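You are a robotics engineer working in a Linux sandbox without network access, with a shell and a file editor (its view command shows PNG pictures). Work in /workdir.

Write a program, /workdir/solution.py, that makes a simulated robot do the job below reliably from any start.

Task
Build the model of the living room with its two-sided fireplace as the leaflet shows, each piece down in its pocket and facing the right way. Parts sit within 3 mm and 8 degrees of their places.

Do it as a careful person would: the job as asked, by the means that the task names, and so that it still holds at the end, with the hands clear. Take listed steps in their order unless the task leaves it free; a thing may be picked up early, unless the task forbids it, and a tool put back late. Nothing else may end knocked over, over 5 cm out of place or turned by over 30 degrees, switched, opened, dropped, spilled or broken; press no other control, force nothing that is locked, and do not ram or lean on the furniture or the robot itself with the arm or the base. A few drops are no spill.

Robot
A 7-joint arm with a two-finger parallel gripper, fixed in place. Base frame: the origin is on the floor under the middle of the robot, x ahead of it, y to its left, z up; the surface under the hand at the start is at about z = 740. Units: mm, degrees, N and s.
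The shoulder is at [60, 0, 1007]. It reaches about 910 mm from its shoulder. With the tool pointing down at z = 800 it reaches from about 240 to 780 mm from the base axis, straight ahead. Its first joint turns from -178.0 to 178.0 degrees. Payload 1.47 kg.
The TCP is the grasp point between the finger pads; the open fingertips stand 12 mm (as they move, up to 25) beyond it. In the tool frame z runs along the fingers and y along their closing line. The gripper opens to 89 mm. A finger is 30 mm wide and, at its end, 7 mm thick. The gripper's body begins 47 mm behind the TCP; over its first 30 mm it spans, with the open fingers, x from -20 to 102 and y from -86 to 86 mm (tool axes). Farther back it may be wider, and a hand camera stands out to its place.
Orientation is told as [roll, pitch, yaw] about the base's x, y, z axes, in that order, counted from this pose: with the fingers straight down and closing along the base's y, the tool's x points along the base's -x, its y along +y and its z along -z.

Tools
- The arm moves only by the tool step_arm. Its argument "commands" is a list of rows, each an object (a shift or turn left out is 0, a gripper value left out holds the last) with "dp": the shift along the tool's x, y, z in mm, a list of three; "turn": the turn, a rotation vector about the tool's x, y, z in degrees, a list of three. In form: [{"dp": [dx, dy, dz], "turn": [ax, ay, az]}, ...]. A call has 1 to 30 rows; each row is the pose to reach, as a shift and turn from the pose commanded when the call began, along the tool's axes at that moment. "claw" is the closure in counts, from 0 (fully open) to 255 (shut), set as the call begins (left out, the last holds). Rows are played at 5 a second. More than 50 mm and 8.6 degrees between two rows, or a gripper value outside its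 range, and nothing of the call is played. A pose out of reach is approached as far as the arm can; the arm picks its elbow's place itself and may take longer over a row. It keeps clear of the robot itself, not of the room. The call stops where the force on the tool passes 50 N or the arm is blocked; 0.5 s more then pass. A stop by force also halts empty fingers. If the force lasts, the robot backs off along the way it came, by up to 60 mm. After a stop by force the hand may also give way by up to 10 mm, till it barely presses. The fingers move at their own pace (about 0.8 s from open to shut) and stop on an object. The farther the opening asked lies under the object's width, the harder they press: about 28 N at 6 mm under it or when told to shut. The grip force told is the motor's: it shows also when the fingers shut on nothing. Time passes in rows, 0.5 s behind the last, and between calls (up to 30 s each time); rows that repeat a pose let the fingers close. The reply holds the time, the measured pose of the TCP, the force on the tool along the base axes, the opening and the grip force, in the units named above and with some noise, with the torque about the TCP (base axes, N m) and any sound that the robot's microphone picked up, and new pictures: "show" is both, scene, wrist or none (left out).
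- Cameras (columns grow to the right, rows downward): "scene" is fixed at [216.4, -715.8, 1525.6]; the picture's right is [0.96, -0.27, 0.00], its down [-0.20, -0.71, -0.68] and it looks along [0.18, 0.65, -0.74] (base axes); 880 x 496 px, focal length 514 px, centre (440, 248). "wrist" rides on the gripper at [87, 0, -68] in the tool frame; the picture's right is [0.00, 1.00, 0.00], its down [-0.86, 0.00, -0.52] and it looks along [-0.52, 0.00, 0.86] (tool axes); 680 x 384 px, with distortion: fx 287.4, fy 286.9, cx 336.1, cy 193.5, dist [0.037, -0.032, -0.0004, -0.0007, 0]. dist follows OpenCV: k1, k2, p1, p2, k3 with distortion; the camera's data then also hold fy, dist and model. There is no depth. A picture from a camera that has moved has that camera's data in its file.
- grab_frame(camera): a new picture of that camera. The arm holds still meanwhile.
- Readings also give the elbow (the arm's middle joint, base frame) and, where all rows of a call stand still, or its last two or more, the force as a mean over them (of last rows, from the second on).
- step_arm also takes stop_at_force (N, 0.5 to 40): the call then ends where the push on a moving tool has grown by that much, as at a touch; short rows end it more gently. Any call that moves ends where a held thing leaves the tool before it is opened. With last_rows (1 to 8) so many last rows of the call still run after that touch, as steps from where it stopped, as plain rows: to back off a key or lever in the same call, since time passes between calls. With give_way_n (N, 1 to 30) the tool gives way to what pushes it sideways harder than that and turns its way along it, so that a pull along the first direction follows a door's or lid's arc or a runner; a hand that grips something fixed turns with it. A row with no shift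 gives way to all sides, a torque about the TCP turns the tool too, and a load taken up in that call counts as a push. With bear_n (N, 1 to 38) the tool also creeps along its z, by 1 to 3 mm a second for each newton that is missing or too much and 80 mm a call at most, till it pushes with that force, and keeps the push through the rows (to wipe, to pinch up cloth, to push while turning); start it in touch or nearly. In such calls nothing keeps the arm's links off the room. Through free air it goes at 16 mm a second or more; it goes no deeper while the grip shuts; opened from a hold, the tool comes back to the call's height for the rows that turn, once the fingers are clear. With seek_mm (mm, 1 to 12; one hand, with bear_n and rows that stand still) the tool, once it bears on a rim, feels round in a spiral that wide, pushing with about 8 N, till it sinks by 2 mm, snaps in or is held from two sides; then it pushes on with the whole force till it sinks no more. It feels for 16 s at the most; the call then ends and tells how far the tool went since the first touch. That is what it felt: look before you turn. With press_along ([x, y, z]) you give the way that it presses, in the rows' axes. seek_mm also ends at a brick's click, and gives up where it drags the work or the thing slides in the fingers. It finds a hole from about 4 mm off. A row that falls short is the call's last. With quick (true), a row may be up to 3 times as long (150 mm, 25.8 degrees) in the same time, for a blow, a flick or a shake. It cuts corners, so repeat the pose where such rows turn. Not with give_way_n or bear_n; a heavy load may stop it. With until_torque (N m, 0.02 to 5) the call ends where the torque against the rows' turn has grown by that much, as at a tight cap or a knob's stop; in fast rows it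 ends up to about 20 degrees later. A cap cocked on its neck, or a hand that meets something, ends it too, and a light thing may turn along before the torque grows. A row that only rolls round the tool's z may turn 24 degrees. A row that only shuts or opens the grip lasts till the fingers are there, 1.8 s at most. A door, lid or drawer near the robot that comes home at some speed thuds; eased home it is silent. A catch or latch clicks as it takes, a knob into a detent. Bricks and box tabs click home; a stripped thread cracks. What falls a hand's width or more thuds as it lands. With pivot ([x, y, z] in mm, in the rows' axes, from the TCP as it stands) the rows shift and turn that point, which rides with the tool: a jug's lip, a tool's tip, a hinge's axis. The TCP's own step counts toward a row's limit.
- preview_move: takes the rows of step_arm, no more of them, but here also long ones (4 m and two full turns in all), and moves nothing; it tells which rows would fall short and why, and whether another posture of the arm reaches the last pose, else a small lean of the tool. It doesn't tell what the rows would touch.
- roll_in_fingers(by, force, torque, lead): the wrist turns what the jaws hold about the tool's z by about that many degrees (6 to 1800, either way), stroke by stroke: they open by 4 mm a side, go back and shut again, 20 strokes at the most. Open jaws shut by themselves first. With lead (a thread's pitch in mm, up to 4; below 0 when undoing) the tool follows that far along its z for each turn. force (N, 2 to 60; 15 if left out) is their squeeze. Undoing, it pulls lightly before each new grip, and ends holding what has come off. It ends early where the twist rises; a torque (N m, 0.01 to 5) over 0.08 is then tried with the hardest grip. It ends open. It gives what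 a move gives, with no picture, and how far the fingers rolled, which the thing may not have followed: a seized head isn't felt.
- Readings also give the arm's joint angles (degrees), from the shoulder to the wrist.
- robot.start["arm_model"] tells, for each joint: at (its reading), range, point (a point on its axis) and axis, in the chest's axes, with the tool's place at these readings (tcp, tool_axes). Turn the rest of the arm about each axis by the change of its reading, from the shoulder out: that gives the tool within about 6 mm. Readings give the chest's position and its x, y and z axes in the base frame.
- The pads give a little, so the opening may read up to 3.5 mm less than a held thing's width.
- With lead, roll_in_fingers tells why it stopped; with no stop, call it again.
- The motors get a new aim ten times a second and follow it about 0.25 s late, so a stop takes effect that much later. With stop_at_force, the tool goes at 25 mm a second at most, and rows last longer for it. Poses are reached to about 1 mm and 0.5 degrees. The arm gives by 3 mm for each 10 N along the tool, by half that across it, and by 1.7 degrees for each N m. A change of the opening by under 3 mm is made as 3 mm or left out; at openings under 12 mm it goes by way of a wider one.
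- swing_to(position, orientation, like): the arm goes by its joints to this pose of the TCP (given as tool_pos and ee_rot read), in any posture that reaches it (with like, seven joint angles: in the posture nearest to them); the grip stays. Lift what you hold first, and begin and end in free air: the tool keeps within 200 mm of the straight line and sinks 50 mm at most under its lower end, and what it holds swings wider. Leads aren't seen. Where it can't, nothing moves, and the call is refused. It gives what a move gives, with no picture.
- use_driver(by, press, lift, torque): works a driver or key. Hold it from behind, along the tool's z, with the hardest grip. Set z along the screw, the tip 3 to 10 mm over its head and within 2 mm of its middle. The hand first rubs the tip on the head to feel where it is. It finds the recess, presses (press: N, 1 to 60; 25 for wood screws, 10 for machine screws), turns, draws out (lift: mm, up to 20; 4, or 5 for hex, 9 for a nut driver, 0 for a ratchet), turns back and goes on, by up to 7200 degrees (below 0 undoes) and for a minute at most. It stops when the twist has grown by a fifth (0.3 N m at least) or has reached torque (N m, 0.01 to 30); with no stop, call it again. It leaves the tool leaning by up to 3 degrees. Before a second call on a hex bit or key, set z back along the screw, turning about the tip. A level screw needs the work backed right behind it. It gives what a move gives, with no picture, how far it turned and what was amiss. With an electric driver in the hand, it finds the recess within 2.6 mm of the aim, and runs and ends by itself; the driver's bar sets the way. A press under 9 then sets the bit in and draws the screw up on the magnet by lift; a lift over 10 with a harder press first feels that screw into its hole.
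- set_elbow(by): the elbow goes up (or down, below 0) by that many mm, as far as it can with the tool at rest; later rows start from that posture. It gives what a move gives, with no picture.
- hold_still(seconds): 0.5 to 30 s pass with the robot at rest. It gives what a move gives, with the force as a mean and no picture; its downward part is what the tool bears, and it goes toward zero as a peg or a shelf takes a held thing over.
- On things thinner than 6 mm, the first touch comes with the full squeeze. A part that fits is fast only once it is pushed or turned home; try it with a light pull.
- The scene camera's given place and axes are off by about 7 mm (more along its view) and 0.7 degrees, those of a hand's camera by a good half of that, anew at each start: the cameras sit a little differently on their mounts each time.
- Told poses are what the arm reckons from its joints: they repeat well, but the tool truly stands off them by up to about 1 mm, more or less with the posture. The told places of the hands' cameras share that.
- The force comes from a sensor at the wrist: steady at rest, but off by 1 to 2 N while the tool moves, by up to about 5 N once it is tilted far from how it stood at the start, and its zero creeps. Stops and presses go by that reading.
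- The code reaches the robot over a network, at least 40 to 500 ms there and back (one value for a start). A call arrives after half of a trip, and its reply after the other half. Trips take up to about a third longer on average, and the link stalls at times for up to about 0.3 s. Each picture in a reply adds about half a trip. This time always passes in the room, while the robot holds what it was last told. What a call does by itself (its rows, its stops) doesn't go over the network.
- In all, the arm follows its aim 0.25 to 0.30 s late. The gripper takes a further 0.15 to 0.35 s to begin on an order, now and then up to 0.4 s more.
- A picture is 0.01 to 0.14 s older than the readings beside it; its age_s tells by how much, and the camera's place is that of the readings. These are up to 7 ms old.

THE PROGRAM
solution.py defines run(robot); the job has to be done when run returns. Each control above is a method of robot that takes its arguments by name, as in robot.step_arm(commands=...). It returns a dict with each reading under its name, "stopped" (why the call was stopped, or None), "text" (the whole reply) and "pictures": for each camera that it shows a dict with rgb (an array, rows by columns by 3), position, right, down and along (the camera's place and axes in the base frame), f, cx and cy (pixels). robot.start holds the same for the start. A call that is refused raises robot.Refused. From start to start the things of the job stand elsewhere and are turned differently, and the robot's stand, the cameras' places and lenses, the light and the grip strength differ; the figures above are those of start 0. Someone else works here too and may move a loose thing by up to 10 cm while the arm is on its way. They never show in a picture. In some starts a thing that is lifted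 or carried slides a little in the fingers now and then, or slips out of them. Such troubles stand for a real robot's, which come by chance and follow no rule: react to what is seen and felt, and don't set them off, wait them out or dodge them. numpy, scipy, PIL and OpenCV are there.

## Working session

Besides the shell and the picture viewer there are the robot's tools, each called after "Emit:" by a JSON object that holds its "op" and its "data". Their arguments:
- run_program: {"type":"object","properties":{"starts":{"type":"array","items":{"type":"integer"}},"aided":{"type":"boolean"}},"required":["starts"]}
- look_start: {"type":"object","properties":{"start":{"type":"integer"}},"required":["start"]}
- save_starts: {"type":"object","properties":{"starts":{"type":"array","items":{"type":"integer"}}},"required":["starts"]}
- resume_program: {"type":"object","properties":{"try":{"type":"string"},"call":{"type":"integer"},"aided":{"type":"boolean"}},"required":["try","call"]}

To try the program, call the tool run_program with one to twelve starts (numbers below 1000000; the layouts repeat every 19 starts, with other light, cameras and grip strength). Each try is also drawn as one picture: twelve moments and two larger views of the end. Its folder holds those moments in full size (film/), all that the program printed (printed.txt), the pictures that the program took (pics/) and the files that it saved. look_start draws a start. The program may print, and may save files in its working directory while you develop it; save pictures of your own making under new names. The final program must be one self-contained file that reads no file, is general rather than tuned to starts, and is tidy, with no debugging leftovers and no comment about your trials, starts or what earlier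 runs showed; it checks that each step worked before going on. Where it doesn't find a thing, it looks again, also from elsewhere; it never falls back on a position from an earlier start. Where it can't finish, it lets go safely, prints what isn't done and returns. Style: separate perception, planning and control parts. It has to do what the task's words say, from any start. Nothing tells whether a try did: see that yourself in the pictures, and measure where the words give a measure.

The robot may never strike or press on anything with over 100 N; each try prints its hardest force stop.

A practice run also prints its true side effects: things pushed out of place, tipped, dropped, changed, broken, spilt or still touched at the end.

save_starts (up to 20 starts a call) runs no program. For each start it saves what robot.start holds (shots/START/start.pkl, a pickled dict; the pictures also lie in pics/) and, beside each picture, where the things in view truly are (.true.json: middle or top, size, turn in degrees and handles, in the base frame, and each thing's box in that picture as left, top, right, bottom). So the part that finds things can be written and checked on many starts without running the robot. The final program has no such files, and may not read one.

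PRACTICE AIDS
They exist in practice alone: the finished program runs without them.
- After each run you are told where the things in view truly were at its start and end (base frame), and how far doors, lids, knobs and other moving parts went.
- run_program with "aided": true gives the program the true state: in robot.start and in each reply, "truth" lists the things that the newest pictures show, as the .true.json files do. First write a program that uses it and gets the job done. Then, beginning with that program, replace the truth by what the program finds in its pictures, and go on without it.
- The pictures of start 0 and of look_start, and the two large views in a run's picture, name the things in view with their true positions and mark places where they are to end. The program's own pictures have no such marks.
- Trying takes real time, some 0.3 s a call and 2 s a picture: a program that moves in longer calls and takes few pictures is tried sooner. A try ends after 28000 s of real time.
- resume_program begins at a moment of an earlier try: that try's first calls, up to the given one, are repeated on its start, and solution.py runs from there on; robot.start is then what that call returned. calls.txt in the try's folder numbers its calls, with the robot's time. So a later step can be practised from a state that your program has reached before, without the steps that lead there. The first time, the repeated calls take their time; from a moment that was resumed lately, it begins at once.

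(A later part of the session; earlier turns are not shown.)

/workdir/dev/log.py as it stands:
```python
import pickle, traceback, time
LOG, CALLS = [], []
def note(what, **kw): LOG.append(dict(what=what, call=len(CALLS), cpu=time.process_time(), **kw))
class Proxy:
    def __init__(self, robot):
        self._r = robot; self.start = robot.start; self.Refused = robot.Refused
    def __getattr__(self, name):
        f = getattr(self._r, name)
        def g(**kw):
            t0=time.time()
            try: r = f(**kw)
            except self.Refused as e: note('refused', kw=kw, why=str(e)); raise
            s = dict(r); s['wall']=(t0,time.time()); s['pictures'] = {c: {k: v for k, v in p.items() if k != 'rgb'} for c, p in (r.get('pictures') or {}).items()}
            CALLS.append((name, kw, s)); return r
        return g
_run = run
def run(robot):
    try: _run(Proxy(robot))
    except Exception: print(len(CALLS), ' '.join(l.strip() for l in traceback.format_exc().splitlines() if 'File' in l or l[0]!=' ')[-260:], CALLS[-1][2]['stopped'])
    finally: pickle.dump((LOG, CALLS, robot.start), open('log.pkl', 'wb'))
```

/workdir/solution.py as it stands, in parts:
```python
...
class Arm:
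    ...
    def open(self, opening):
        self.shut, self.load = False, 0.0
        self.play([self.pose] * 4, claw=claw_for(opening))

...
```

```bash
cd /workdir && cat src/h_control.py
```

```text
# ======================================================================================
# Control: the arm
# ======================================================================================


class Setback(Exception):
    """A step went wrong in a way that a fresh look and a new try may mend."""


class Arm:
    """Plays planned poses on the robot and keeps its latest reading."""

    def __init__(self, robot):
        self.robot, self.reading = robot, robot.start
        self.shut, self.load = False, 0.0  # whether the fingers press, and the width of the piece that they hold
        self.cramped = False  # whether it has fallen short of a pose since it was last in a good posture

    @property
    def pose(self):
        return tool_pose(self.reading)

    @property
    def opening(self):
        return self.reading["gripper_width"]

    @property
    def roll(self):
        return self.reading["joint angles"][6]

    def call(self, control, **arguments):
        try:
            self.reading = control(**arguments)
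        except self.robot.Refused as refusal:
            raise Setback(f"a move was refused ({refusal})") from refusal

    def play(self, poses, look=False, **options):
        """One call of step_arm; True if nothing stopped it."""
        steps = inverse(self.pose) @ np.array(poses)
        rows = [{"dp": step[:3, 3].tolist(), "turn": turn_vector(step[:3, :3]).tolist()} for step in steps]
        self.call(self.robot.step_arm, commands=rows, show="wrist" if look else "none", **options)
        stopped = self.reading["stopped"] or ""
        self.cramped |= "blocked" in stopped
        if self.load and (self.opening < self.load - 3 or "left the tool" in stopped):
            self.load = 0.0
            raise Setback("the piece slipped in the fingers or out of them")
        return not stopped

    def raise_elbow(self):
        self.call(self.robot.set_elbow, by=250)

    def limber_up(self):
        """Turns the wrist away from its limit and raises the elbow."""
        self.follow(glide(self.pose, nudged(self.pose, np.r_[0, 0, 0, np.clip(self.roll, -75, 75) * UP])))
        self.raise_elbow()

    def swing(self, goal, joints):
        """Rises to the goal's height, goes toward it as far as it can, and takes up the posture there."""
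        self.creep(at_height(self.pose, goal[2, 3]), 5, 8)
        self.follow(glide(self.pose, make_pose(goal[:3, 3], self.pose[:3, :3]), step=20))
        orientation = Rotation.from_matrix(goal[:3, :3] @ HAND_DOWN).as_euler("xyz", degrees=True)
        self.cramped = False
        self.call(self.robot.swing_to, position=goal[:3, 3].tolist(), orientation=orientation.tolist(), like=joints.tolist())

    def follow(self, path, look=False, **options):
        """Along the path, in as many calls as it needs, with a picture at the end if wanted."""
        path = list(path) + [path[-1]] * (3 if look else 1)
        while path:
            turned = Rotation.from_matrix(np.array(path)[:30, :3, :3] @ self.pose[:3, :3].T).magnitude()
            count = int(np.argmax(np.r_[turned > np.radians(165), True]))
            count -= 4 * (0 < len(path) - count < 4)
            if not self.play(path[:count], look and count == len(path), **options):
                return False
            if np.abs(twist_between(self.pose, path[count - 1]) / [8, 8, 8, 3, 3, 3]).max() > 1:
                self.cramped = True
                return False
            path = path[count:]
        return True

    def creep(self, goal, step, force, look=False):
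        """Straight to the goal in rows of that length; False if a touch ended the move."""
        return self.follow(glide(self.pose, goal, step=step), look, stop_at_force=force)

    def align(self, goal):
        """Takes out what is left between the pose and a goal close by, as far as the arm's smallest step allows."""
        for _ in range(3):
            if np.all(np.abs(twist_between(self.pose, goal)) < [0.5, 0.5, 1.5, 0.5, 0.5, 0.35]):
                break
            self.follow(glide(self.pose, goal, step=5))

    def ease_in(self):
        """Pushes lightly downward and gives way sideways, so that a rim's bevel guides the piece; then eases off."""
        self.play([self.pose] * 12, bear_n=5, give_way_n=1, press_along=(self.pose[:3, :3].T @ -UP).tolist())
        self.play([shifted(self.pose, UP * np.clip(self.reading["force"][2] / 2.5 - 0.5, 0, 2))])

    def grip(self):
        self.shut = True
        self.play([self.pose] * 4, look=True, claw=255)

    def open(self, opening):
        self.shut, self.load = False, 0.0
        self.play([self.pose] * 4, claw=claw_for(opening))

    def let_go(self, floor):
        """Lowers whatever the fingers still hold till it rests, opens them a little, and rises."""
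        self.load = 0.0
        self.play([self.pose] * 3)
        if self.shut and self.opening > 2:
            self.creep(at_height(self.pose, floor + tip_length(self.opening)), 2, 2.5)
            self.open(opening_for(self.opening))
        self.shut = False
        self.creep(shifted(self.pose, 60 * UP), 5, 8)


def claw_for(opening):
    return int(round(255 * (1 - opening / FULL_OPENING)))


# ======================================================================================
# Control: looking round
# ======================================================================================

# Rows of target x and y on the table, bearing, angle from the vertical and distance of the camera.
PLATE_STATIONS = [(-100, -45, 0, 31, 250), (100, 45, 0, 31, 250), (100, -45, 180, 31, 250), (-100, 45, 180, 31, 250),
                  (0, 0, 90, 31, 260), (0, 0, 270, 31, 260), (0, 0, 45, 4, 250), (0, 0, 225, 4, 250),
                  (0, 0, 170, 52, 280), (0, 0, 330, 52, 280)]
TRAY_PLACES = {-1: (-345, -10), 1: (345, -10)}
PLATE_PLACE = (0, -10)
TALLEST_LOOSE = max((shape.high - shape.low).max() for shape in SHAPES.values()) + TRAY_FLOOR


def stations_round(x, y, turned, distance):
    return [(x, y, bearing + turned, 31, distance) for bearing in range(0, 360, 60)] + [(x, y, turned, 3, distance + 10)]


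class Scout:
    """Moves the camera round and keeps the knowledge of the workplace up to date."""

    def __init__(self, arm):
        self.arm, self.mount, self.gain = arm, np.eye(4), 1.0
        self.workplace = self.navigator = None
        self.kinematics = Kinematics(arm.reading)
        self.camera = inverse(arm.pose) @ self.view().pose
        self.bearings = itertools.count(0, 25)
        self.unfound = []  # the kinds that the latest survey did not find

    def view(self):
        return View(self.arm.reading, mount=self.mount, gain=self.gain)

    def terrain(self, *without):
        return Terrain(self.workplace.table, self.workplace.bodies(*without))

    def fly(self, goal, opening):
        """Takes the empty hand to the goal, if it can over all that may stand about unseen, and takes a picture."""
        self.mind_posture()
        terrain, points = self.terrain(), hand_points(max(opening, opening_for(self.arm.opening - 2 * FINGER_GAP)))
        for option in (terrain.raised(self.workplace.table[2, 3] + TALLEST_LOOSE), terrain):
            if path := self.navigator.route(option, self.arm.pose, self.arm.roll, goal, points, laden=False):
                return self.arm.follow(path, look=True, claw=claw_for(opening))
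        return False

    def mind_posture(self):
        """Brings the arm back to the posture that all plans assume, if it has strayed from it."""
        arm, bearing = self.arm, np.clip(heading(self.arm.pose[:3, 3]), -60, 60)
        sideways = abs(arm.reading["joint angles"][2])  # how far the elbow has swung aside
        if arm.cramped or sideways > 80 or not self.navigator.reaches([arm.pose], arm.roll):
            goal = make_pose(430 * direction(bearing) + (self.workplace.table[2, 3] + 260) * UP, hand_turn(bearing + 180))
            arm.swing(goal, self.kinematics.solve([goal])[0][0])
        elif sideways > 45:
            arm.raise_elbow()

    def visit(self, stations):
        """Readings with pictures from those of the stations that the arm can get to."""
        terrain = self.terrain().raised(self.workplace.table[2, 3] + TALLEST_LOOSE)
        tour = self.navigator.tour(terrain, self.camera, self.workplace.table, stations, self.arm.pose)
        return [self.arm.reading for pose in tour if self.fly(pose, FULL_OPENING)]

    def lay_out(self, plate):
        table = flat_pose(*plate[:2, 3], plate[2, 3] - PLATE_SIZE[2], heading(plate[:3, 0]))
        self.workplace = Workplace(table, Body(PLATE, plate, "plate"))
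        self.navigator = Navigator(self.kinematics, table)

    def find_plate(self):
        """Finds the plate from afar, then measures it, and with it the camera's mount and colours, from close by."""
        views = [View(self.arm.reading, "scene"), self.view()]
        centre = np.array([450, 0, TABLE_HEIGHT + PLATE_SIZE[2]])
        self.arm.limber_up()
        for _ in range(3):
            plate, _ = search_plate(views, centre, 520, np.arange(0, 360, 4), 5)
            plate, _ = search_plate(views, plate[:3, 3], 30, heading(plate[:3, 0]) + np.arange(-4, 4, 0.5), 2.5)
            self.lay_out(plate)
            readings = self.visit(PLATE_STATIONS)
            if calibration := calibrate([View(reading) for reading in readings], plate):
                self.mount, plate = calibration
                self.gain = white_balance([View(reading, mount=self.mount) for reading in readings], plate)
                self.camera = self.camera @ self.mount
                note("cal", mount=self.mount, gain=self.gain, plate=plate)  # DEBUG
                return self.lay_out(plate)
            views += [View(reading) for reading in readings]
        raise Setback("the plate was not found")

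    def views_of(self, place, distance=320):
        """Views from all round a place on the table, each time from new bearings."""
        readings = self.visit(stations_round(*place, next(self.bearings), distance))
        if len(readings) < 3:
            raise Setback("the camera could not be brought round the place")
        return [View(reading, mount=self.mount, gain=self.gain) for reading in readings]

    def take_stock(self, seen):
        """Brings the workplace up to date by the views of some places."""
        workplace = self.workplace
        patches = [(views, workplace.table @ flat_pose(*place, 0)) for place, views in seen.items()]
        for views, frame in patches:
            note("stock", frame=frame, loose=[(b.kind, b.pose) for b in workplace.loose], built=[(LEAFLET.index(s), b.pose) for s, b in workplace.built.items()], trays=[b.pose for b in workplace.trays], plate=workplace.plate.pose, table=workplace.table, tools=[v.tool for v in views], missing=workplace.missing())  # DEBUG
            workplace.review(views, frame)
        workplace.search(patches)
        note("searched", missing=workplace.missing())  # DEBUG

    def survey(self):
        """Finds the trays and the pieces in and beside them, and looks over the plate if some are still missing."""
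        workplace = self.workplace
        seen = {place: self.views_of(place) for place in TRAY_PLACES.values()}
        workplace.trays = [tray for side, place in TRAY_PLACES.items() if (tray := find_tray(seen[place], workplace.table, side))]
        self.take_stock(seen)
        if workplace.missing():
            self.inspect(PLATE_PLACE)
        self.unfound = workplace.missing()

    def inspect(self, place):
        self.take_stock({place: self.views_of(place, 280)})

    def look_about(self):
        """Looks round where the hand is, and farther if that leaves a piece missing."""
        self.inspect(tuple(np.clip(apply(inverse(self.workplace.table), self.arm.pose[:3, 3])[:2], [-420, -110], [420, 50])))
        if Counter(self.workplace.missing()) - Counter(self.unfound):
            self.survey()


# ======================================================================================
# Control: taking a piece and putting it down
# ======================================================================================

# Where, beside the place as it is seen, the piece is offered to it in turn.
OFFERS = [0 * UP] * 2 + [1.7 * direction(angle) for angle in (0, 180, 60, 240, 120, 300)]


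class Handler:
    """Carries out one transfer, checking by sight and touch as it goes."""

    def __init__(self, scout, planner, transfer):
        self.scout, self.arm, self.workplace = scout, scout.arm, scout.workplace
        self.planner, self.transfer, self.piece = planner, transfer, transfer.piece
        self.opening, self.grip = opening_for(transfer.width), inverse(transfer.grasp)
        self.terrain, self.imprint, self.askew = planner.terrain, None, False

    @property
    def others(self):
        return self.workplace.bodies(self.piece)

    @property
    def load_points(self):
        """The outline of the hand and the piece; if that has turned in the fingers, all the room that it may take."""
        points = Body(self.piece.shape, self.grip).points
        if self.askew:
            points = np.vstack([(points + slide * UP) @ turn([0, swing, 0]) for slide in (0, 20) for swing in range(-90, 91, 10)])
        return np.vstack([hand_points(self.opening), points[thinned(points, 4)]])

    @staticmethod
    def above(terrain, tool, points, least):
        """The pose over the given one at which the points clear the terrain round them."""
        return shifted(tool, UP * max(least, CLEARANCE + 1 - terrain.headroom(tool[None], points, MARGIN)[0, 0]))

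    def sight_piece(self, views, least_credit):
        """Refits the piece where it stands, and gives the pose from which to grip it."""
        piece = self.piece
        before = piece.pose  # DEBUG
        piece.pose = fit_pose(piece.shape, piece.pose, views, self.others, [2, 2, 0.3, 0.1, 0.1, 2], (6, 4, 3, 2, 2))
        note("sight", kind=piece.kind, pose=piece.pose, moved=twist_between(before, piece.pose), credit=credit(piece, views[-1:], self.others))  # DEBUG
        if credit(piece, views[-1:], self.others) < least_credit:
            raise Setback("the piece is not where it was")
        return nearest_twin(piece.shape, piece.pose, self.transfer.source) @ self.transfer.grasp

    def take(self, check_neighbours):
        piece = self.piece
        hover = self.above(self.terrain.plus(piece), self.transfer.source @ self.transfer.grasp, hand_points(self.opening), 60)
        if not self.scout.fly(hover, self.opening):
            raise Setback("the way to the piece is not free")
        views = [self.scout.view()]
        tool = self.sight_piece(views, DOUBTFUL)
        if check_neighbours and any(self.workplace.shows_gone(other, views) for other in self.workplace.loose if other is not piece):
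            raise Setback("another piece has been moved")
        self.arm.align(at_height(tool, hover[2, 3]))
        if not self.arm.creep(shifted(tool, 4 * UP), 5, 4, look=True):
            raise Setback("the fingers met something")
        tool = self.sight_piece(views + [self.scout.view()], DOUBTFUL / 3)
        if not self.arm.creep(tool, 1, 3):
            note("floor")  # DEBUG
            self.arm.follow([shifted(self.arm.pose, UP)])
        self.arm.grip()
        if not -4.5 < self.arm.opening - self.transfer.width < 2.5:
            raise Setback("the fingers did not close on the piece")
        self.arm.load, view = self.arm.opening, self.scout.view()
        self.imprint = Imprint(piece.shape, nearest_twin(piece.shape, piece.pose, self.transfer.source), view, self.others)
        self.grip = inverse(view.tool) @ self.imprint.pose_in(view)
        note("closed", kind=piece.kind, width=self.arm.opening, want=self.transfer.width, grip=self.grip, seen=nearest_twin(piece.shape, piece.pose, self.transfer.source), off=twist_between(inverse(self.transfer.grasp), self.grip), marks=self.imprint.marks.count)  # DEBUG
        if not self.arm.creep(shifted(self.arm.pose, 12 * UP), 3, 8):
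            raise Setback("the piece is caught")

    def sight_grip(self):
        """Refits the piece in the fingers, or notes that it has shifted too far for that."""
        view = self.scout.view()
        share = self.imprint.follow(view)
        self.askew |= share < 0.33
        if not self.askew:
            self.grip = inverse(view.tool) @ self.imprint.pose_in(view)
        self.piece.pose = view.tool @ self.grip
        note("grip", kind=self.piece.kind, grip=self.grip, share=share, width=self.arm.opening)  # DEBUG

    def carry(self, target, least):
        """Brings the piece, low and slowly, to stand over the target, and gives the height of the tool there."""
        hover = self.above(self.terrain, target @ inverse(self.grip), self.load_points, least)
        path = self.scout.navigator.route(self.terrain, self.arm.pose, self.arm.roll, hover, self.load_points, laden=True)
        if not path or not self.arm.follow(path, look=True):
            raise Setback("the way with the piece is not free")
        return hover[2, 3]

    def tool_for(self, target):
        """The tool's pose that puts the piece, as it is held now, at the target."""
        tool = nearest_twin(self.piece.shape, target, self.piece.pose) @ inverse(self.grip)
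        if self.terrain.headroom(tool[None], hand_points(self.opening), 0)[0, 0] < 0:
            raise Setback("there is no room for the hand as it holds the piece now")
        return tool

    def sight_place(self, step):
        """Refits the piece, the plate and what is to bear the piece, and gives the tool's pose for the place."""
        workplace, view = self.workplace, self.scout.view()
        self.sight_grip()
        if self.askew:
            raise Setback("the piece has turned in the fingers")
        plate, support = workplace.plate, workplace.support(step)
        before = workplace.place(step)  # DEBUG
        frame = make_pose(workplace.place(step)[:3, 3])
        pose = fit_pose(PLATE, plate.pose, [view], workplace.pieces(), [1, 1, 0.5, 0.1, 0.1, 0.5], (5, 3, 2, 2), frame)
        note("plate", support=edge_support(PLATE, pose, [view], workplace.pieces()))  # DEBUG
        if edge_support(PLATE, pose, [view], workplace.pieces())[0] < 0.35:
            raise Setback("the plate is not where it was")
        workplace.move_plate(pose)
        if support is not plate:
            freedom = [0.4, 0.4, 0.05, 0.02, 0.02, 0.7]
            support.pose = fit_pose(support.shape, support.pose, [view], workplace.bodies(support), freedom, (3, 2, 2))
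        note("place", plate=plate.pose, place=workplace.place(step), moved=twist_between(before, workplace.place(step)), support=edge_support(support.shape, support.pose, [view], workplace.bodies(support)))  # DEBUG
        return self.tool_for(workplace.place(step))

    def sinks_in(self, step, tool, offset):
        """Lowers the piece from just over the rim; True if it went all the way down."""
        self.arm.align(shifted(tool, offset + (step.depth + 2.5) * UP))
        err = twist_between(tool, self.arm.pose)  # DEBUG
        self.arm.creep(shifted(tool, offset - 6 * UP), 0.8, 2.5)
        first = self.arm.pose[2, 3] - tool[2, 3]  # DEBUG
        height = np.inf
        while tool[2, 3] + 1.2 < self.arm.pose[2, 3] < height - 2:
            height = self.arm.pose[2, 3]
            self.arm.ease_in()
        note("insert", kind=step.kind, first=first, left=self.arm.pose[2, 3] - tool[2, 3], err=err, force=self.arm.reading["force"])  # DEBUG
        return self.arm.pose[2, 3] - tool[2, 3] < min(step.depth - 2.6, 2.4)

    def insert(self, step):
        workplace = self.workplace
        height = self.carry(self.transfer.target, step.depth + 20)
        tool = self.sight_place(step)
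        self.arm.align(at_height(tool, height))
        for offset in OFFERS:
            if not self.arm.creep(shifted(tool, (step.depth + 3) * UP), 4, 4, look=True):
                self.arm.follow([shifted(self.arm.pose, 4 * UP)], look=True)
            tool = self.sight_place(step)
            if self.sinks_in(step, tool, offset):
                break
            self.arm.follow([at_height(self.arm.pose, tool[2, 3] + step.depth + 3)])
        else:
            raise Setback("the piece does not go in")
        self.release(workplace.place(step))
        workplace.loose.remove(self.piece)
        workplace.built[step] = self.piece
        if workplace.shows_unseated(step, [self.scout.view()]):
            raise Setback("the piece does not seem to sit in its place")

    def set_down(self, target):
        height = self.carry(target, 25)
        self.sight_grip()
        tool = self.tool_for(target)
        self.arm.align(at_height(tool, height))
        self.arm.creep(shifted(tool, 4 * UP), 1.5 if self.askew else 4, 3)
        self.arm.creep(shifted(tool, -6 * UP), 0.8, 2)
        self.release(target)
        piece = self.piece
        piece.pose = fit_pose(piece.shape, piece.pose, [self.scout.view()], self.others, [2, 2, 0.1, 0.1, 0.1, 3], (6, 4, 3, 2, 2))
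        if credit(piece, [self.scout.view()], self.others) < DOUBTFUL:
            raise Setback("the piece did not stay as it was put")

    def release(self, target):
        """Opens the fingers, lifts the hand clear and takes a picture."""
        self.piece.pose = nearest_twin(self.piece.shape, target, self.piece.pose)
        self.arm.open(self.opening)
        clear = self.above(self.terrain.plus(self.piece), self.arm.pose, hand_points(self.opening), 45)
        if not self.arm.creep(clear, 5, 6, look=True):
            raise Setback("the fingers met something as they rose")

    def retreat(self):
        """Gets rid of the piece as gently as can be, and leaves it to be found anew."""
        if self.arm.load:
            with suppress(Setback):
                self.arm.creep(self.above(self.terrain, self.arm.pose, self.load_points, 12), 3, 8, look=True)
                self.sight_grip()
                spot = self.planner.put_by(inverse(self.grip), self.transfer.width)
                self.set_down(self.transfer.source if spot is None else spot)
        if self.piece in self.workplace.loose:
            self.workplace.loose.remove(self.piece)
        self.arm.let_go(self.workplace.ground(self.arm.pose[:3, 3]))

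    def carry_out(self, check_neighbours):
        try:
            self.take(check_neighbours)
            if self.transfer.step:
                self.insert(self.transfer.step)
            else:
                self.set_down(self.transfer.target)
        except Setback:
            self.retreat()
            raise


# ======================================================================================
# Control: the job
# ======================================================================================

TRIES_PER_STEP = 14


class Builder:
    """Works through the leaflet, and looks afresh whenever something goes wrong."""

    def __init__(self, robot):
        self.scout = Scout(Arm(robot))
        self.shunned = []  # poses of the tool that have not led to a good grip
        self.just_looked = False

    def planner(self, piece, ignored=()):
        return GraspPlanner(self.scout.kinematics, self.scout.camera, self.scout.workplace, self.shunned, piece, ignored)

    def open_steps(self):
        workplace = self.scout.workplace
        return [step for step in LEAFLET if not workplace or step not in workplace.built]

    def advance(self, step):
        """Makes the next transfer for the step; surveys the table anew if none can be planned."""
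        workplace = self.scout.workplace
        transfer = next_transfer(self.planner, workplace, step)
        if not transfer:
            note("setback", why="no transfer " + step.kind)  # DEBUG
            self.just_looked = True
            return self.scout.survey()
        note("plan", kind=transfer.piece.kind, cost=transfer.cost, total=transfer.total, final=bool(transfer.step), width=transfer.width, lean=angle_between((transfer.source @ transfer.grasp)[:3, 2], -UP), grasp=transfer.grasp, source=transfer.source, target=transfer.target)  # DEBUG
        workplace.loosen(transfer.piece)
        try:
            Handler(self.scout, self.planner(transfer.piece), transfer).carry_out(check_neighbours=not self.just_looked)
            self.just_looked = False
        except Setback as setback:
            print(f"{transfer.piece.kind}: {setback}; looking again")
            note("setback", why=transfer.piece.kind + ": " + str(setback))  # DEBUG
            self.shunned.append(transfer.source @ transfer.grasp)
            self.just_looked = True
            self.scout.look_about()

    def build(self):
        self.scout.find_plate()
        tries = Counter()
        while steps := self.open_steps():
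            tries[steps[0]] += 1
            if tries[steps[0]] > TRIES_PER_STEP:
                raise Setback(f"the {steps[0].kind} could not be brought to its place")
            try:
                self.advance(steps[0])
                if not self.open_steps():
                    self.scout.inspect(PLATE_PLACE)
            except Setback as setback:
                print(f"A look failed: {setback}")


def run(robot):
    builder = Builder(robot)
    try:
        builder.build()
        print("The model is built.")
    except Setback as setback:
        print(f"Stopped: {setback}. Not in place: {', '.join(step.kind for step in builder.open_steps()) or 'nothing known'}.")
```

```bash
cd /workdir && cat src/f_planning.py src/g_grasping.py
```

```text
# ======================================================================================
# Planning: what is in the way, where to look from, and how to get there
# ======================================================================================

MAP_LOW, MAP_SIZE = np.array([-720, -380]), np.array([1440, 800])
MAX_LEAN = 58.0
MAX_ROLL = 190.0  # of the last joint, with what the elbow adds by swinging aside
FINGER_GAP = 5.0
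MARGIN, CLEARANCE = 16, 16.0  # kept beside and above things on the way


def block_skin(block, step):
    """Points on those faces of a part of the hand that can look downward."""
    points = lattice(*[np.linspace(low, high, int(np.ceil((high - low) / step)) + 1) for low, high in block.T])
    return points[np.isclose(points[:, 0], block[0, 0]) | np.isclose(points, block[1])[:, [0, 2]].any(1)]


@cache
def hand_points(opening):
    """The hand's outline in the tool frame; the fingertips also as they stand once they have closed on a piece."""
    fingers, closed = finger_blocks(opening), finger_blocks(max(opening - 2 * FINGER_GAP - 2, 0))
    fingers[:4, 1, 2] += closed[0, 1, 2] - fingers[0, 1, 2]
    return np.vstack([block_skin(block, 6) for block in fingers[:4]]
                     + [block_skin(block, 10) for block in (*fingers[4:], *BODY_BLOCKS)])


class Terrain:
    """The height of whatever stands on the table, on a millimetre map; what clears it can also be lifted."""

    def __init__(self, frame, bodies):
        self.to_map = shifted(inverse(frame), np.r_[0.5 - MAP_LOW, frame[2, 3]])
        x, y = np.meshgrid(*[low + np.arange(size) for low, size in zip(MAP_LOW, MAP_SIZE)], indexing="ij", sparse=True)
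        behind = y - BACK_OF_WORKPLACE
        leaflet, heaps = behind * np.where(behind > 185, 10, 1.75), np.clip(3 * behind, 0, 130) * (np.abs(x) > 250)
        furniture = 600 * (np.abs(x) > 680)
        self.heights = (np.maximum(leaflet, heaps) + furniture + frame[2, 3]).astype(np.float32)
        self.add(bodies)

    def add(self, bodies):
        for body in bodies:
            points = body.points
            np.maximum.at(self.heights, self.cells(points), points[:, 2])
        self.heights = cv2.morphologyEx(self.heights, cv2.MORPH_CLOSE, np.ones((5, 5)))
        self.widened = {}

    def plus(self, body):
        terrain = copy.copy(self)
        terrain.heights = self.heights.copy()
        terrain.add([body])
        return terrain

    def raised(self, height):
        terrain = copy.copy(self)
        terrain.heights, terrain.widened = np.maximum(self.heights, np.float32(height)), {}
        return terrain

    def cells(self, points):
        cells = np.clip(apply(self.to_map, points)[..., :2].astype(int), 0, MAP_SIZE - 1)
        return cells[..., 0], cells[..., 1]

    def heights_within(self, margin):
        """The map of the greatest height within the margin of each place."""
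        if margin not in self.widened:
            kind = cv2.MORPH_ELLIPSE if margin < 10 else cv2.MORPH_RECT
            self.widened[margin] = cv2.dilate(self.heights, cv2.getStructuringElement(kind, (2 * margin + 1,) * 2))
        return self.widened[margin]

    def headroom(self, poses, points, *margins):
        """For each margin and pose, how far the points that ride with the pose stay above the terrain."""
        x, y, z = np.float32(self.to_map @ poses).transpose(1, 0, 2)[:3] @ np.float32(np.c_[points, np.ones(len(points))].T)
        cells = np.clip(x, 0, MAP_SIZE[0] - 1).astype(np.int32) * MAP_SIZE[1] + np.clip(y, 0, MAP_SIZE[1] - 1).astype(np.int32)
        return np.array([(z - self.heights_within(margin).take(cells)).min(1) for margin in margins])

    def room_round(self, places, free):
        """How far each place is from the nearest cell of the map that is not free."""
        return ndimage.distance_transform_edt(free[::2, ::2])[tuple(np.array(self.cells(places)) // 2)] * 2


def edge_hazard(table, places):
    """From 1 upward, how likely a piece that falls at these places is to go over the table's edge or under the leaflet."""
    return 1 + ((apply(inverse(table), places)[:, 1] - 25) / 100) ** 4


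def parking_spots(workplace, terrain, shape, count):
    """Level, free places for the shape, with as much room round them as can be had and well within reach."""
    places = apply(workplace.table, lattice(np.arange(-520, 521, 8), np.arange(-124, 141, 8), [0]))
    places[:, 2] = workplace.ground(places)
    level = terrain.room_round(places, cv2.morphologyEx(terrain.heights, cv2.MORPH_GRADIENT, np.ones((3, 3))) < 2)
    open_round = terrain.room_round(places, terrain.heights < workplace.table[2, 3] + PLATE_SIZE[2] + 2)
    merit = (np.minimum(level - shape.radius, 25) + 0.5 * np.minimum(open_round, 150)
             - 0.15 * np.abs(np.linalg.norm(places[:, :2], axis=1) - 500) - 8 * edge_hazard(workplace.table, places))
    taken = workplace.plate.covers(places) | (terrain.heights[terrain.cells(places)] > places[:, 2] + 2)
    merit[taken | (level < np.linalg.norm(shape.high[:2]) + 6)] = -np.inf
    spots = []
    while len(spots) < count and np.isfinite(merit.max()):
        spots.append(places[merit.argmax()])
        merit[np.linalg.norm(places - spots[-1], axis=1) < 150] = -np.inf
    return spots


def milestones(corners):
    return np.r_[0, np.cumsum(np.linalg.norm(np.diff(corners, axis=0), axis=1) + 1e-6)]


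def along(corners, shares):
    """The places at these shares of the way through the corners."""
    marks = milestones(corners)
    return np.transpose([np.interp(shares * marks[-1], marks, values) for values in np.transpose(corners)])


def glide(start, goal, step=40.0, about=0.0, via=(), via_leans=()):
    """Poses on the straight way to the goal, short enough for rows; the hand yaws by roughly the given angle."""
    (yaw, lean), (end_yaw, end_lean) = split_turn(start[:3, :3]), split_turn(goal[:3, :3])
    spin, places, leans = about + wrap(end_yaw - yaw - about), [start[:3, 3], *via, goal[:3, 3]], [lean, *via_leans, end_lean]
    count = int(max(milestones(places)[-1] / step, (abs(spin) + 1.1 * milestones(leans)[-1]) / 7.8)) + 1
    shares, poses = np.arange(1, count + 1) / count, np.tile(np.eye(4), (count, 1, 1))
    poses[:, :3, :3], poses[:, :3, 3] = hand_turn(yaw + shares * spin, along(leans, shares)), along(places, shares)
    return list(poses)


def at_height(pose, height):
    return shifted(pose, UP * (height - pose[2, 3]))


class Navigator:
    """Finds reachable, free hand poses and the ways between them."""

    def __init__(self, kinematics, table):
        self.kinematics, self.table = kinematics, table
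        self.waypoints = apply(table, lattice(np.arange(-420, 421, 70), np.arange(-125, 116, 60), [0]))

    def reaches(self, path, roll):
        """Whether the arm can follow the path when its last joint starts from that angle."""
        joints, reached = self.kinematics.solve(path)
        joints[:, 6] = np.unwrap(np.r_[roll, joints[:, 6]], period=360)[1:]
        return reached.all() and np.all(np.abs(joints[:, 6]) < MAX_ROLL) and np.all(np.abs(np.diff(joints, axis=0)) < 35)

    def ways(self, terrain, start, goal, spin, points, laden, via_leans):
        """Ways that clear the terrain, straight or by a waypoint: low, short and, if laden, far from the edge first."""
        ends, options = np.array([start[:3, 3], goal[:3, 3]]), []
        waypoints = self.waypoints * [1, 1, 0] + UP * ends[:, 2].mean()
        detours = np.linalg.norm(waypoints[:, None] - ends, axis=2).sum(1) - np.linalg.norm(ends[1] - ends[0])
        for via in [[]] + [[waypoint] for waypoint in waypoints[np.argsort(detours)[:36 if laden else 8]]]:
            way = np.array([start] + glide(start, goal, 20 if laden else 32, spin, via, via_leans))
            needed = way[:, 2, 3] + np.maximum(CLEARANCE - terrain.headroom(way, points, MARGIN)[0], 0)
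            needed = np.where(needed > way[:, 2, 3], needed, 0)
            needed = np.maximum(ndimage.maximum_filter1d(needed, 3), way[:, 2, 3])
            way[:, 2, 3] = np.minimum(np.maximum.accumulate(needed), np.maximum.accumulate(needed[::-1])[::-1])
            hazard = (way[:, 2, 3] - self.table[2, 3]) ** 2 * (edge_hazard(self.table, way[:, :3, 3]) if laden else 1)
            options.append(((milestones(way[:, :2, 3])[-1] + 150) * hazard.mean(), way))
        return [way for _, way in sorted(options, key=itemgetter(0))]

    def route(self, terrain, start, roll, goal, points, laden):
        """The best way that the arm can take, if need be with the hand upright in between; None if there is none."""
        first, last = self.kinematics.solve([start, goal])[0]
        spin = (last[0] - first[0]) - (last[6] - roll - wrap(first[6] - roll))
        for via_leans in ([], [0 * UP]):
            for way in self.ways(terrain, start, goal, spin, points, laden, via_leans):
                path = [pose for a, b in itertools.pairwise([start, *way, goal]) for pose in glide(a, b, 26 if laden else 42)]
                if self.reaches(path, roll):
                    return path
        return None

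    def viewpoint(self, terrain, camera, target, eye, preferred_yaw=None):
        """The hand pose, leaning as little as it can, that puts the camera at the eye, facing the target."""
        along = unit(target - eye)
        right = unit(np.cross(along, direction(45) + UP))
        poses = np.array([make_pose(eye, np.c_[right, np.cross(along, right), along] @ turn(UP * roll)) @ inverse(camera)
                          for roll in range(0, 360, 12)])
        cost = angle_between(poses[:, :3, 2], -UP)
        joints, usable = self.kinematics.solve(poses)
        usable &= (cost < MAX_LEAN) & (np.abs(joints[:, 6]) < 160) & (joints[:, 3] > 45)
        usable &= terrain.headroom(poses, hand_points(FULL_OPENING), MARGIN)[0] > CLEARANCE
        if preferred_yaw is not None:
            cost += 0.1 * np.abs(wrap(heading(-poses[:, :3, 0].T) - preferred_yaw))
        return poses[np.where(usable, cost, np.inf).argmin()] if usable.any() else None

    def tour(self, terrain, camera, frame, stations, start):
        """Viewpoints, in a handy order, for rows of target x and y, bearing, angle from the vertical and distance."""
        poses = []
        for x, y, bearing, slant, distance in stations:
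            target, bearing = apply(frame, [x, y, 22]), bearing + heading(frame[:3, 0])
            for swerve, share in ((0, 1), (20, 1), (-20, 1), (0, 0.6), (45, 0.8), (-45, 0.8)):
                angle = np.radians(slant * share)
                eye = target + distance * (np.sin(angle) * direction(bearing + swerve) + np.cos(angle) * UP)
                pose = self.viewpoint(terrain, camera, target, eye, bearing + 180)
                if pose is not None:
                    poses.append(pose)
                    break
        wrist = self.kinematics.solve([start] + poses)[0][:, 6]
        return [poses[i] for i in np.argsort(wrist[1:] * -np.sign(wrist[0]))]


# ======================================================================================
# Planning: how to hold a piece, and by which moves to bring it to its place
# ======================================================================================

PAD_WIDTH, PAD_LENGTH, JAW_DEPTH = 30, 39, 45
NOTHING = -999.0


def thickness_maps(shape, axes):
    """The shape's two outer faces along the middle one of the axes, on a millimetre grid round its middle."""
    half = np.abs(axes.T) @ (shape.high - shape.middle)
    grids = [np.arange(-np.ceil(h) - 1, np.ceil(h) + 1, step) + step / 2 for h, step in zip(half, (1, 0.5, 1))]
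    solid = (shape.material_at(shape.middle + lattice(*grids) @ axes.T) != AIR).reshape([len(g) for g in grids])
    faces = [np.where(solid, side * grids[1][:, None] + 0.25, NOTHING).max(1) for side in (1, -1)]
    return np.stack(faces, -1).astype(np.float32), np.array([grids[0][0], grids[2][0]])


def pad_fits(shape, axes, faces, corner, swing):
    """The grasps with the hand swung so far about its closing line, rated by where the pads touch."""
    hand = axes @ turn([0, swing, 0])
    mass, depths = (shape.centre_of_mass - shape.middle) @ hand, (shape.edges.point - shape.middle) @ hand[:, 2]
    sides, ends = mass[0] + np.arange(-24, 25, 6), np.arange(min(depths.max() - 2, depths.min() + JAW_DEPTH), depths.min() + 3, -2.5)
    tips = lattice(sides, [0], ends)
    pad = lattice(spread(-PAD_WIDTH / 2, PAD_WIDTH / 2, 1), [0], spread(-JAW_DEPTH, 0, 1))
    between = sample(faces, ((tips[:, None] + pad) @ turn([0, swing, 0]).T)[..., [2, 0]] - corner[::-1], cv2.INTER_NEAREST)
    outer = between.max(1)
    touch = (between > outer[:, None] - 0.9).all(-1) & (pad[:, 2] > -PAD_LENGTH)
    width, area = outer.sum(1), np.maximum(touch.sum(1), 1)
    centre = touch @ pad / area[:, None]
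    spreads = np.sqrt(np.maximum(touch @ pad ** 2 / area[:, None] - centre ** 2, 0.01))[:, [0, 2]]
    tips[:, 1] = (outer[:, 0] - outer[:, 1]) / 2
    cost = (10 / np.linalg.norm(spreads, axis=1) + 3 / spreads.min(1) + np.linalg.norm((tips + centre - mass) * [1, 0.7, 0.3], axis=1) / 10
            + (centre[:, 0] / 7) ** 2 + (3 / np.minimum(centre[:, 2], -0.5)) ** 2 + (centre[:, 2] / 30) ** 2)
    good = (width > 3) & (width < FULL_OPENING - 2 * FINGER_GAP) & (area > 15) & (cost < 12)
    places = shape.middle + (tips[good] - UP * tip_length(width[good])[:, None]) @ hand.T
    poses = [make_pose(place, hand @ turn(UP * flip)) for place in places for flip in (0, 180)]
    return Samples(pose=np.reshape(poses, (-1, 4, 4)), width=np.repeat(width[good], 2), cost=np.repeat(cost[good], 2))


@cache
def grasps(shape, from_above):
    """Ways to hold the shape: the tool's pose in its axes, the width held, and a cost for a weak hold."""
    found = []
    for axes in (np.eye(3), turn(UP * 90), turn([90, 0, 0]))[:3 - from_above]:
        if shape.folds or abs(axes[0, 1]) < 0.5:
            faces, corner = thickness_maps(shape, axes)
            found += [pad_fits(shape, axes, faces, corner, swing) for swing in (range(135, 226, 15) if from_above else range(0, 360, 15))]
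    return Samples.joined(found)


def twins(shape, pose):
    """The poses in which the shape looks the same; for a round one, some of them."""
    if shape.folds:
        return np.array([pose @ flat_pose(0, 0, 0, 360 / shape.folds * i) for i in range(shape.folds)])
    if abs(pose[2, 2]) < 0.9:
        return np.array([pose @ flat_pose(0, 0, 0, heading(pose[2, :2]))])
    return np.array([pose @ flat_pose(0, 0, 0, spin) for spin in range(0, 360, 18)])


def opening_for(width):
    return min(2 * round(width / 2 + FINGER_GAP), FULL_OPENING)


def lean_cost(tools):
    return (angle_between(tools[..., :3, 2], -UP) / 32) ** 2


@dataclass
class Transfer:
    """One move of a piece: the tool's pose in its axes, the width held, and its poses before and after."""

    piece: Body
    grasp: np.ndarray
    width: float
    source: np.ndarray
    target: np.ndarray
    cost: float
    remainder: float = 0.0  # the cost of the moves that have to follow
    step: Step = None  # the step that it completes, if any

    @property
    def total(self):
        return self.cost + self.remainder


def cheapest(transfers):
    return min((t for t in transfers if t and np.isfinite(t.total)), key=lambda transfer: transfer.total, default=None)


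def first_of(transfers):
    return next(filter(None, transfers), None)


class GraspPlanner:
    """Chooses the grasps that bring one piece to a pose, setting it down in between if need be."""

    def __init__(self, kinematics, camera, workplace, shunned, piece, ignored):
        self.kinematics, self.camera, self.workplace, self.shunned = kinematics, camera, workplace, shunned
        self.piece, self.shape = piece, piece.shape
        self.terrain = Terrain(workplace.table, workplace.bodies(piece, *ignored))

    def room_costs(self, pose, tools, widths):
        """What speaks against the hand at each of these poses, round the piece at its pose, for lack of room."""
        costs, openings = np.empty(len(tools)), np.array([opening_for(width) for width in widths])
        with_piece = self.terrain.plus(Body(self.shape, pose))
        for opening in np.unique(openings):
            points, these = hand_points(opening), np.flatnonzero(openings == opening)
            for rows in np.array_split(these, len(these) // 200 + 1):
                room = self.terrain.headroom(tools[rows], points, 2, 4, 7, 12)
                tight = [2, 0.8, 0.3] @ (room[1:] < 1.5) + 1.5 * np.exp((1.5 - room[0].clip(0)) / 2)
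                costs[rows] = np.where(with_piece.headroom(tools[rows], points, 2)[0] > 1.5, tight, np.inf)
        eyes = (tools @ self.camera)[:, :3, 3]
        sights = eyes[:, None] + (apply(pose, self.shape.middle) - eyes)[:, None] * np.linspace(0.1, 0.9, 17)[:, None]
        return costs + 2 * (sights[..., 2] < self.terrain.heights[self.terrain.cells(sights)]).any(1)

    def reach_costs(self, tools):
        """What speaks against the arm's posture at these poses and above them."""
        _, kinds, kind_of = np.unique(np.round(tools[:, :3] * [20, 20, 20, 0.08]), True, True, axis=0)
        joints, reached = self.kinematics.solve(tools[kinds])
        reached_above = [self.kinematics.solve([shifted(tool, rise * UP) for tool in tools[kinds]])[1] for rise in (70, 120)]
        wrists = self.kinematics.forward(joints)[1][:, 5]
        reached &= wrists[:, 2] > self.terrain.heights_within(WRIST_RADIUS)[self.terrain.cells(wrists)] + WRIST_RADIUS
        elbow, _, wrist, roll = np.abs(joints[:, 3:]).T
        costs = 2 * (42 / elbow) ** 6 + (15 / wrist) ** 2 + (roll / 160) ** 6 + 8 * (roll > 162) + 4 * ~reached_above[1]
        return np.where(reached & reached_above[0], costs, np.inf)[kind_of.ravel()]

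    def rate(self, pose, options):
        """For each grasp, its least cost with the piece so placed, and the twin of the pose that gives it."""
        poses = twins(self.shape, pose)
        tools = poses[:, None] @ options.pose
        usable = (np.abs(tools[..., 2, 1]) < 0.65) & (angle_between(tools[..., :3, 2], -UP) < MAX_LEAN + 5)
        costs = np.where(usable, lean_cost(tools) + 8 * tools[..., 2, 1] ** 2, np.inf)
        for failed in self.shunned:
            costs += 3 * (np.linalg.norm((tools - failed)[..., :3, :] * [1, 1, 1, 0.03], axis=(-2, -1)) < 0.6)
        if usable.any():
            costs[usable] += self.room_costs(pose, tools[usable], np.broadcast_to(options.width, usable.shape)[usable])
        usable = np.isfinite(costs)
        if usable.any():
            costs[usable] += self.reach_costs(tools[usable])
        return Samples(cost=costs.min(0), pose=poses[costs.argmin(0)])

    def link(self, options, source, target, remainder=0.0):
        costs = options.cost + source.cost + target.cost
        best = costs.argmin()
        return Transfer(self.piece, options.pose[best], options.width[best], source.pose[best], target.pose[best], costs[best], remainder)

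    def direct(self, target):
        """The cheapest single transfer of the upright piece, or None."""
        source, options = self.piece.pose, grasps(self.shape, True)
        bound = options.cost + sum(lean_cost(twins(self.shape, pose)[0] @ options.pose) for pose in (source, target))
        order, best = np.argsort(bound), None
        for first in range(0, len(order), 80):
            if best and best.cost < bound[order[first]] + 1:
                break
            some = options.where(order[first:first + 80])
            best = cheapest([self.link(some, self.rate(source, some), self.rate(target, some)), best])
        return best

    def stops(self, rests, terrain):
        """Poses in which the piece may be set down on the way."""
        spots = parking_spots(self.workplace, terrain, self.shape, 2)
        return [flat_pose(*spot, yaw + heading(spot) + 45 * count) @ rest for rest in rests for count, spot in enumerate(spots)
                for yaw in (range(0, 360, 90) if self.shape.folds or not upright(rest) else [0])]

    def indirect(self, target, rests):
        """The first transfer of the cheapest chain by way of such rests; the last starts from an upright one."""
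        options = grasps(self.shape, all(upright(pose) for pose in (self.piece.pose, *rests)))
        start, goal = self.rate(self.piece.pose, options), self.rate(target, options)
        stops = self.stops(rests, self.terrain)
        if not stops or np.isinf(start.cost.min() + goal.cost.min()):
            return None
        rated = [self.rate(pose, options) for pose in stops]
        onward = np.array([self.link(options, stop, goal).cost + 3 if upright(pose) else np.inf for pose, stop in zip(stops, rated)])
        hops = np.array([[(options.cost + a.cost + b.cost).min() + 3 for b in rated] for a in rated])
        for _ in range(2):
            onward = np.minimum(onward, (hops + onward).min(1))
        return cheapest(self.link(options, start, stop, remainder) for stop, remainder in zip(rated, onward))

    def toward(self, step):
        """The next transfer on the piece's way to the step's place, or None."""
        target = self.workplace.place(step)
        best = self.direct(target) if upright(self.piece.pose) else None
        if best:
            best.step = step
        for rests, enough in ((self.shape.rests[:1], 14), (self.shape.rests, 30)):
            if not best or best.total > enough:
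                best = cheapest([best, self.indirect(target, rests)])
        return best

    def aside(self):
        """A transfer to a free spot at some distance, or None."""
        standing = upright(self.piece.pose)
        stops = self.stops(self.shape.rests[:1 if standing else None], self.terrain.plus(self.piece))
        options = grasps(self.shape, standing)
        start = self.rate(self.piece.pose, options)
        return cheapest(self.link(options, start, self.rate(stop, options), 4 * (not upright(stop))) for stop in stops)

    def put_by(self, grasp, width):
        """A free pose for the piece that is already so held, or None."""
        options = Samples(pose=grasp[None], width=np.array([width]), cost=np.zeros(1))
        rated = [self.rate(stop, options) for stop in self.stops(self.shape.rests[:1], self.terrain)]
        transfer = cheapest(self.link(options, stop, stop) for stop in rated)
        return transfer and transfer.target


def next_transfer(planner, workplace, step):
    """What to move next: strays off the plate, then the step's own piece, or else a piece that hems these in."""
    placed = Body(SHAPES[step.kind], workplace.place(step))
    strays = [piece for piece in sorted(workplace.loose, key=lambda piece: -piece.middle[2])
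              if piece is workplace.hemmed_in or workplace.plate.covers(piece.middle) or piece.stands_over(placed)]
    candidates = [piece for piece in workplace.loose if piece.kind == step.kind and set(strays) <= {piece}]

    def useful(ignored):
        return (cheapest(planner(piece, ignored).toward(step) for piece in candidates)
                or first_of(planner(piece, ignored).aside() for piece in strays))

    best = useful([])
    if best or not (candidates or strays):
        return best
    crowded = np.array([body.middle for body in strays or (placed, *candidates)])
    movable = workplace.loose + [piece for built, piece in workplace.built.items() if not workplace.burdens(built)]
    distances = {piece: np.linalg.norm(crowded - piece.middle, axis=1).min() for piece in movable if piece not in strays + candidates}
    neighbours = sorted((piece for piece in distances if distances[piece] < 150),
                        key=lambda piece: (piece not in workplace.loose, distances[piece]))
    for count in range(1, len(neighbours) + 1):
        if freed := useful(neighbours[:count]):
            workplace.hemmed_in = freed.piece
            return first_of(planner(piece).aside() for piece in reversed(neighbours[:count]))
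    return None
```

```bash
cd /workdir && python3 build.py dev/log.py && python3 -c "import ast;ast.parse(open('solution.py').read())" && cat build.py && df -h . && free -m
```

```text
import glob,sys
s=''.join(open(f).read() for f in sorted(glob.glob('/workdir/src/*.py')))
if len(sys.argv)==1: s=''.join(l for l in s.splitlines(True) if '# DEBUG' not in l)
for f in sys.argv[1:]: s+='\n\n'+open(f).read()
open('/workdir/solution.py','w').write(s.rstrip()+'\n')
Filesystem      Size  Used Avail Use% Mounted on
/dev/vda        252G  8.5G   73G  11% /
               total        used        free      shared  buff/cache   available
Mem:            3984         386        2149          13        1705        3597
Swap:              0           0           0
```

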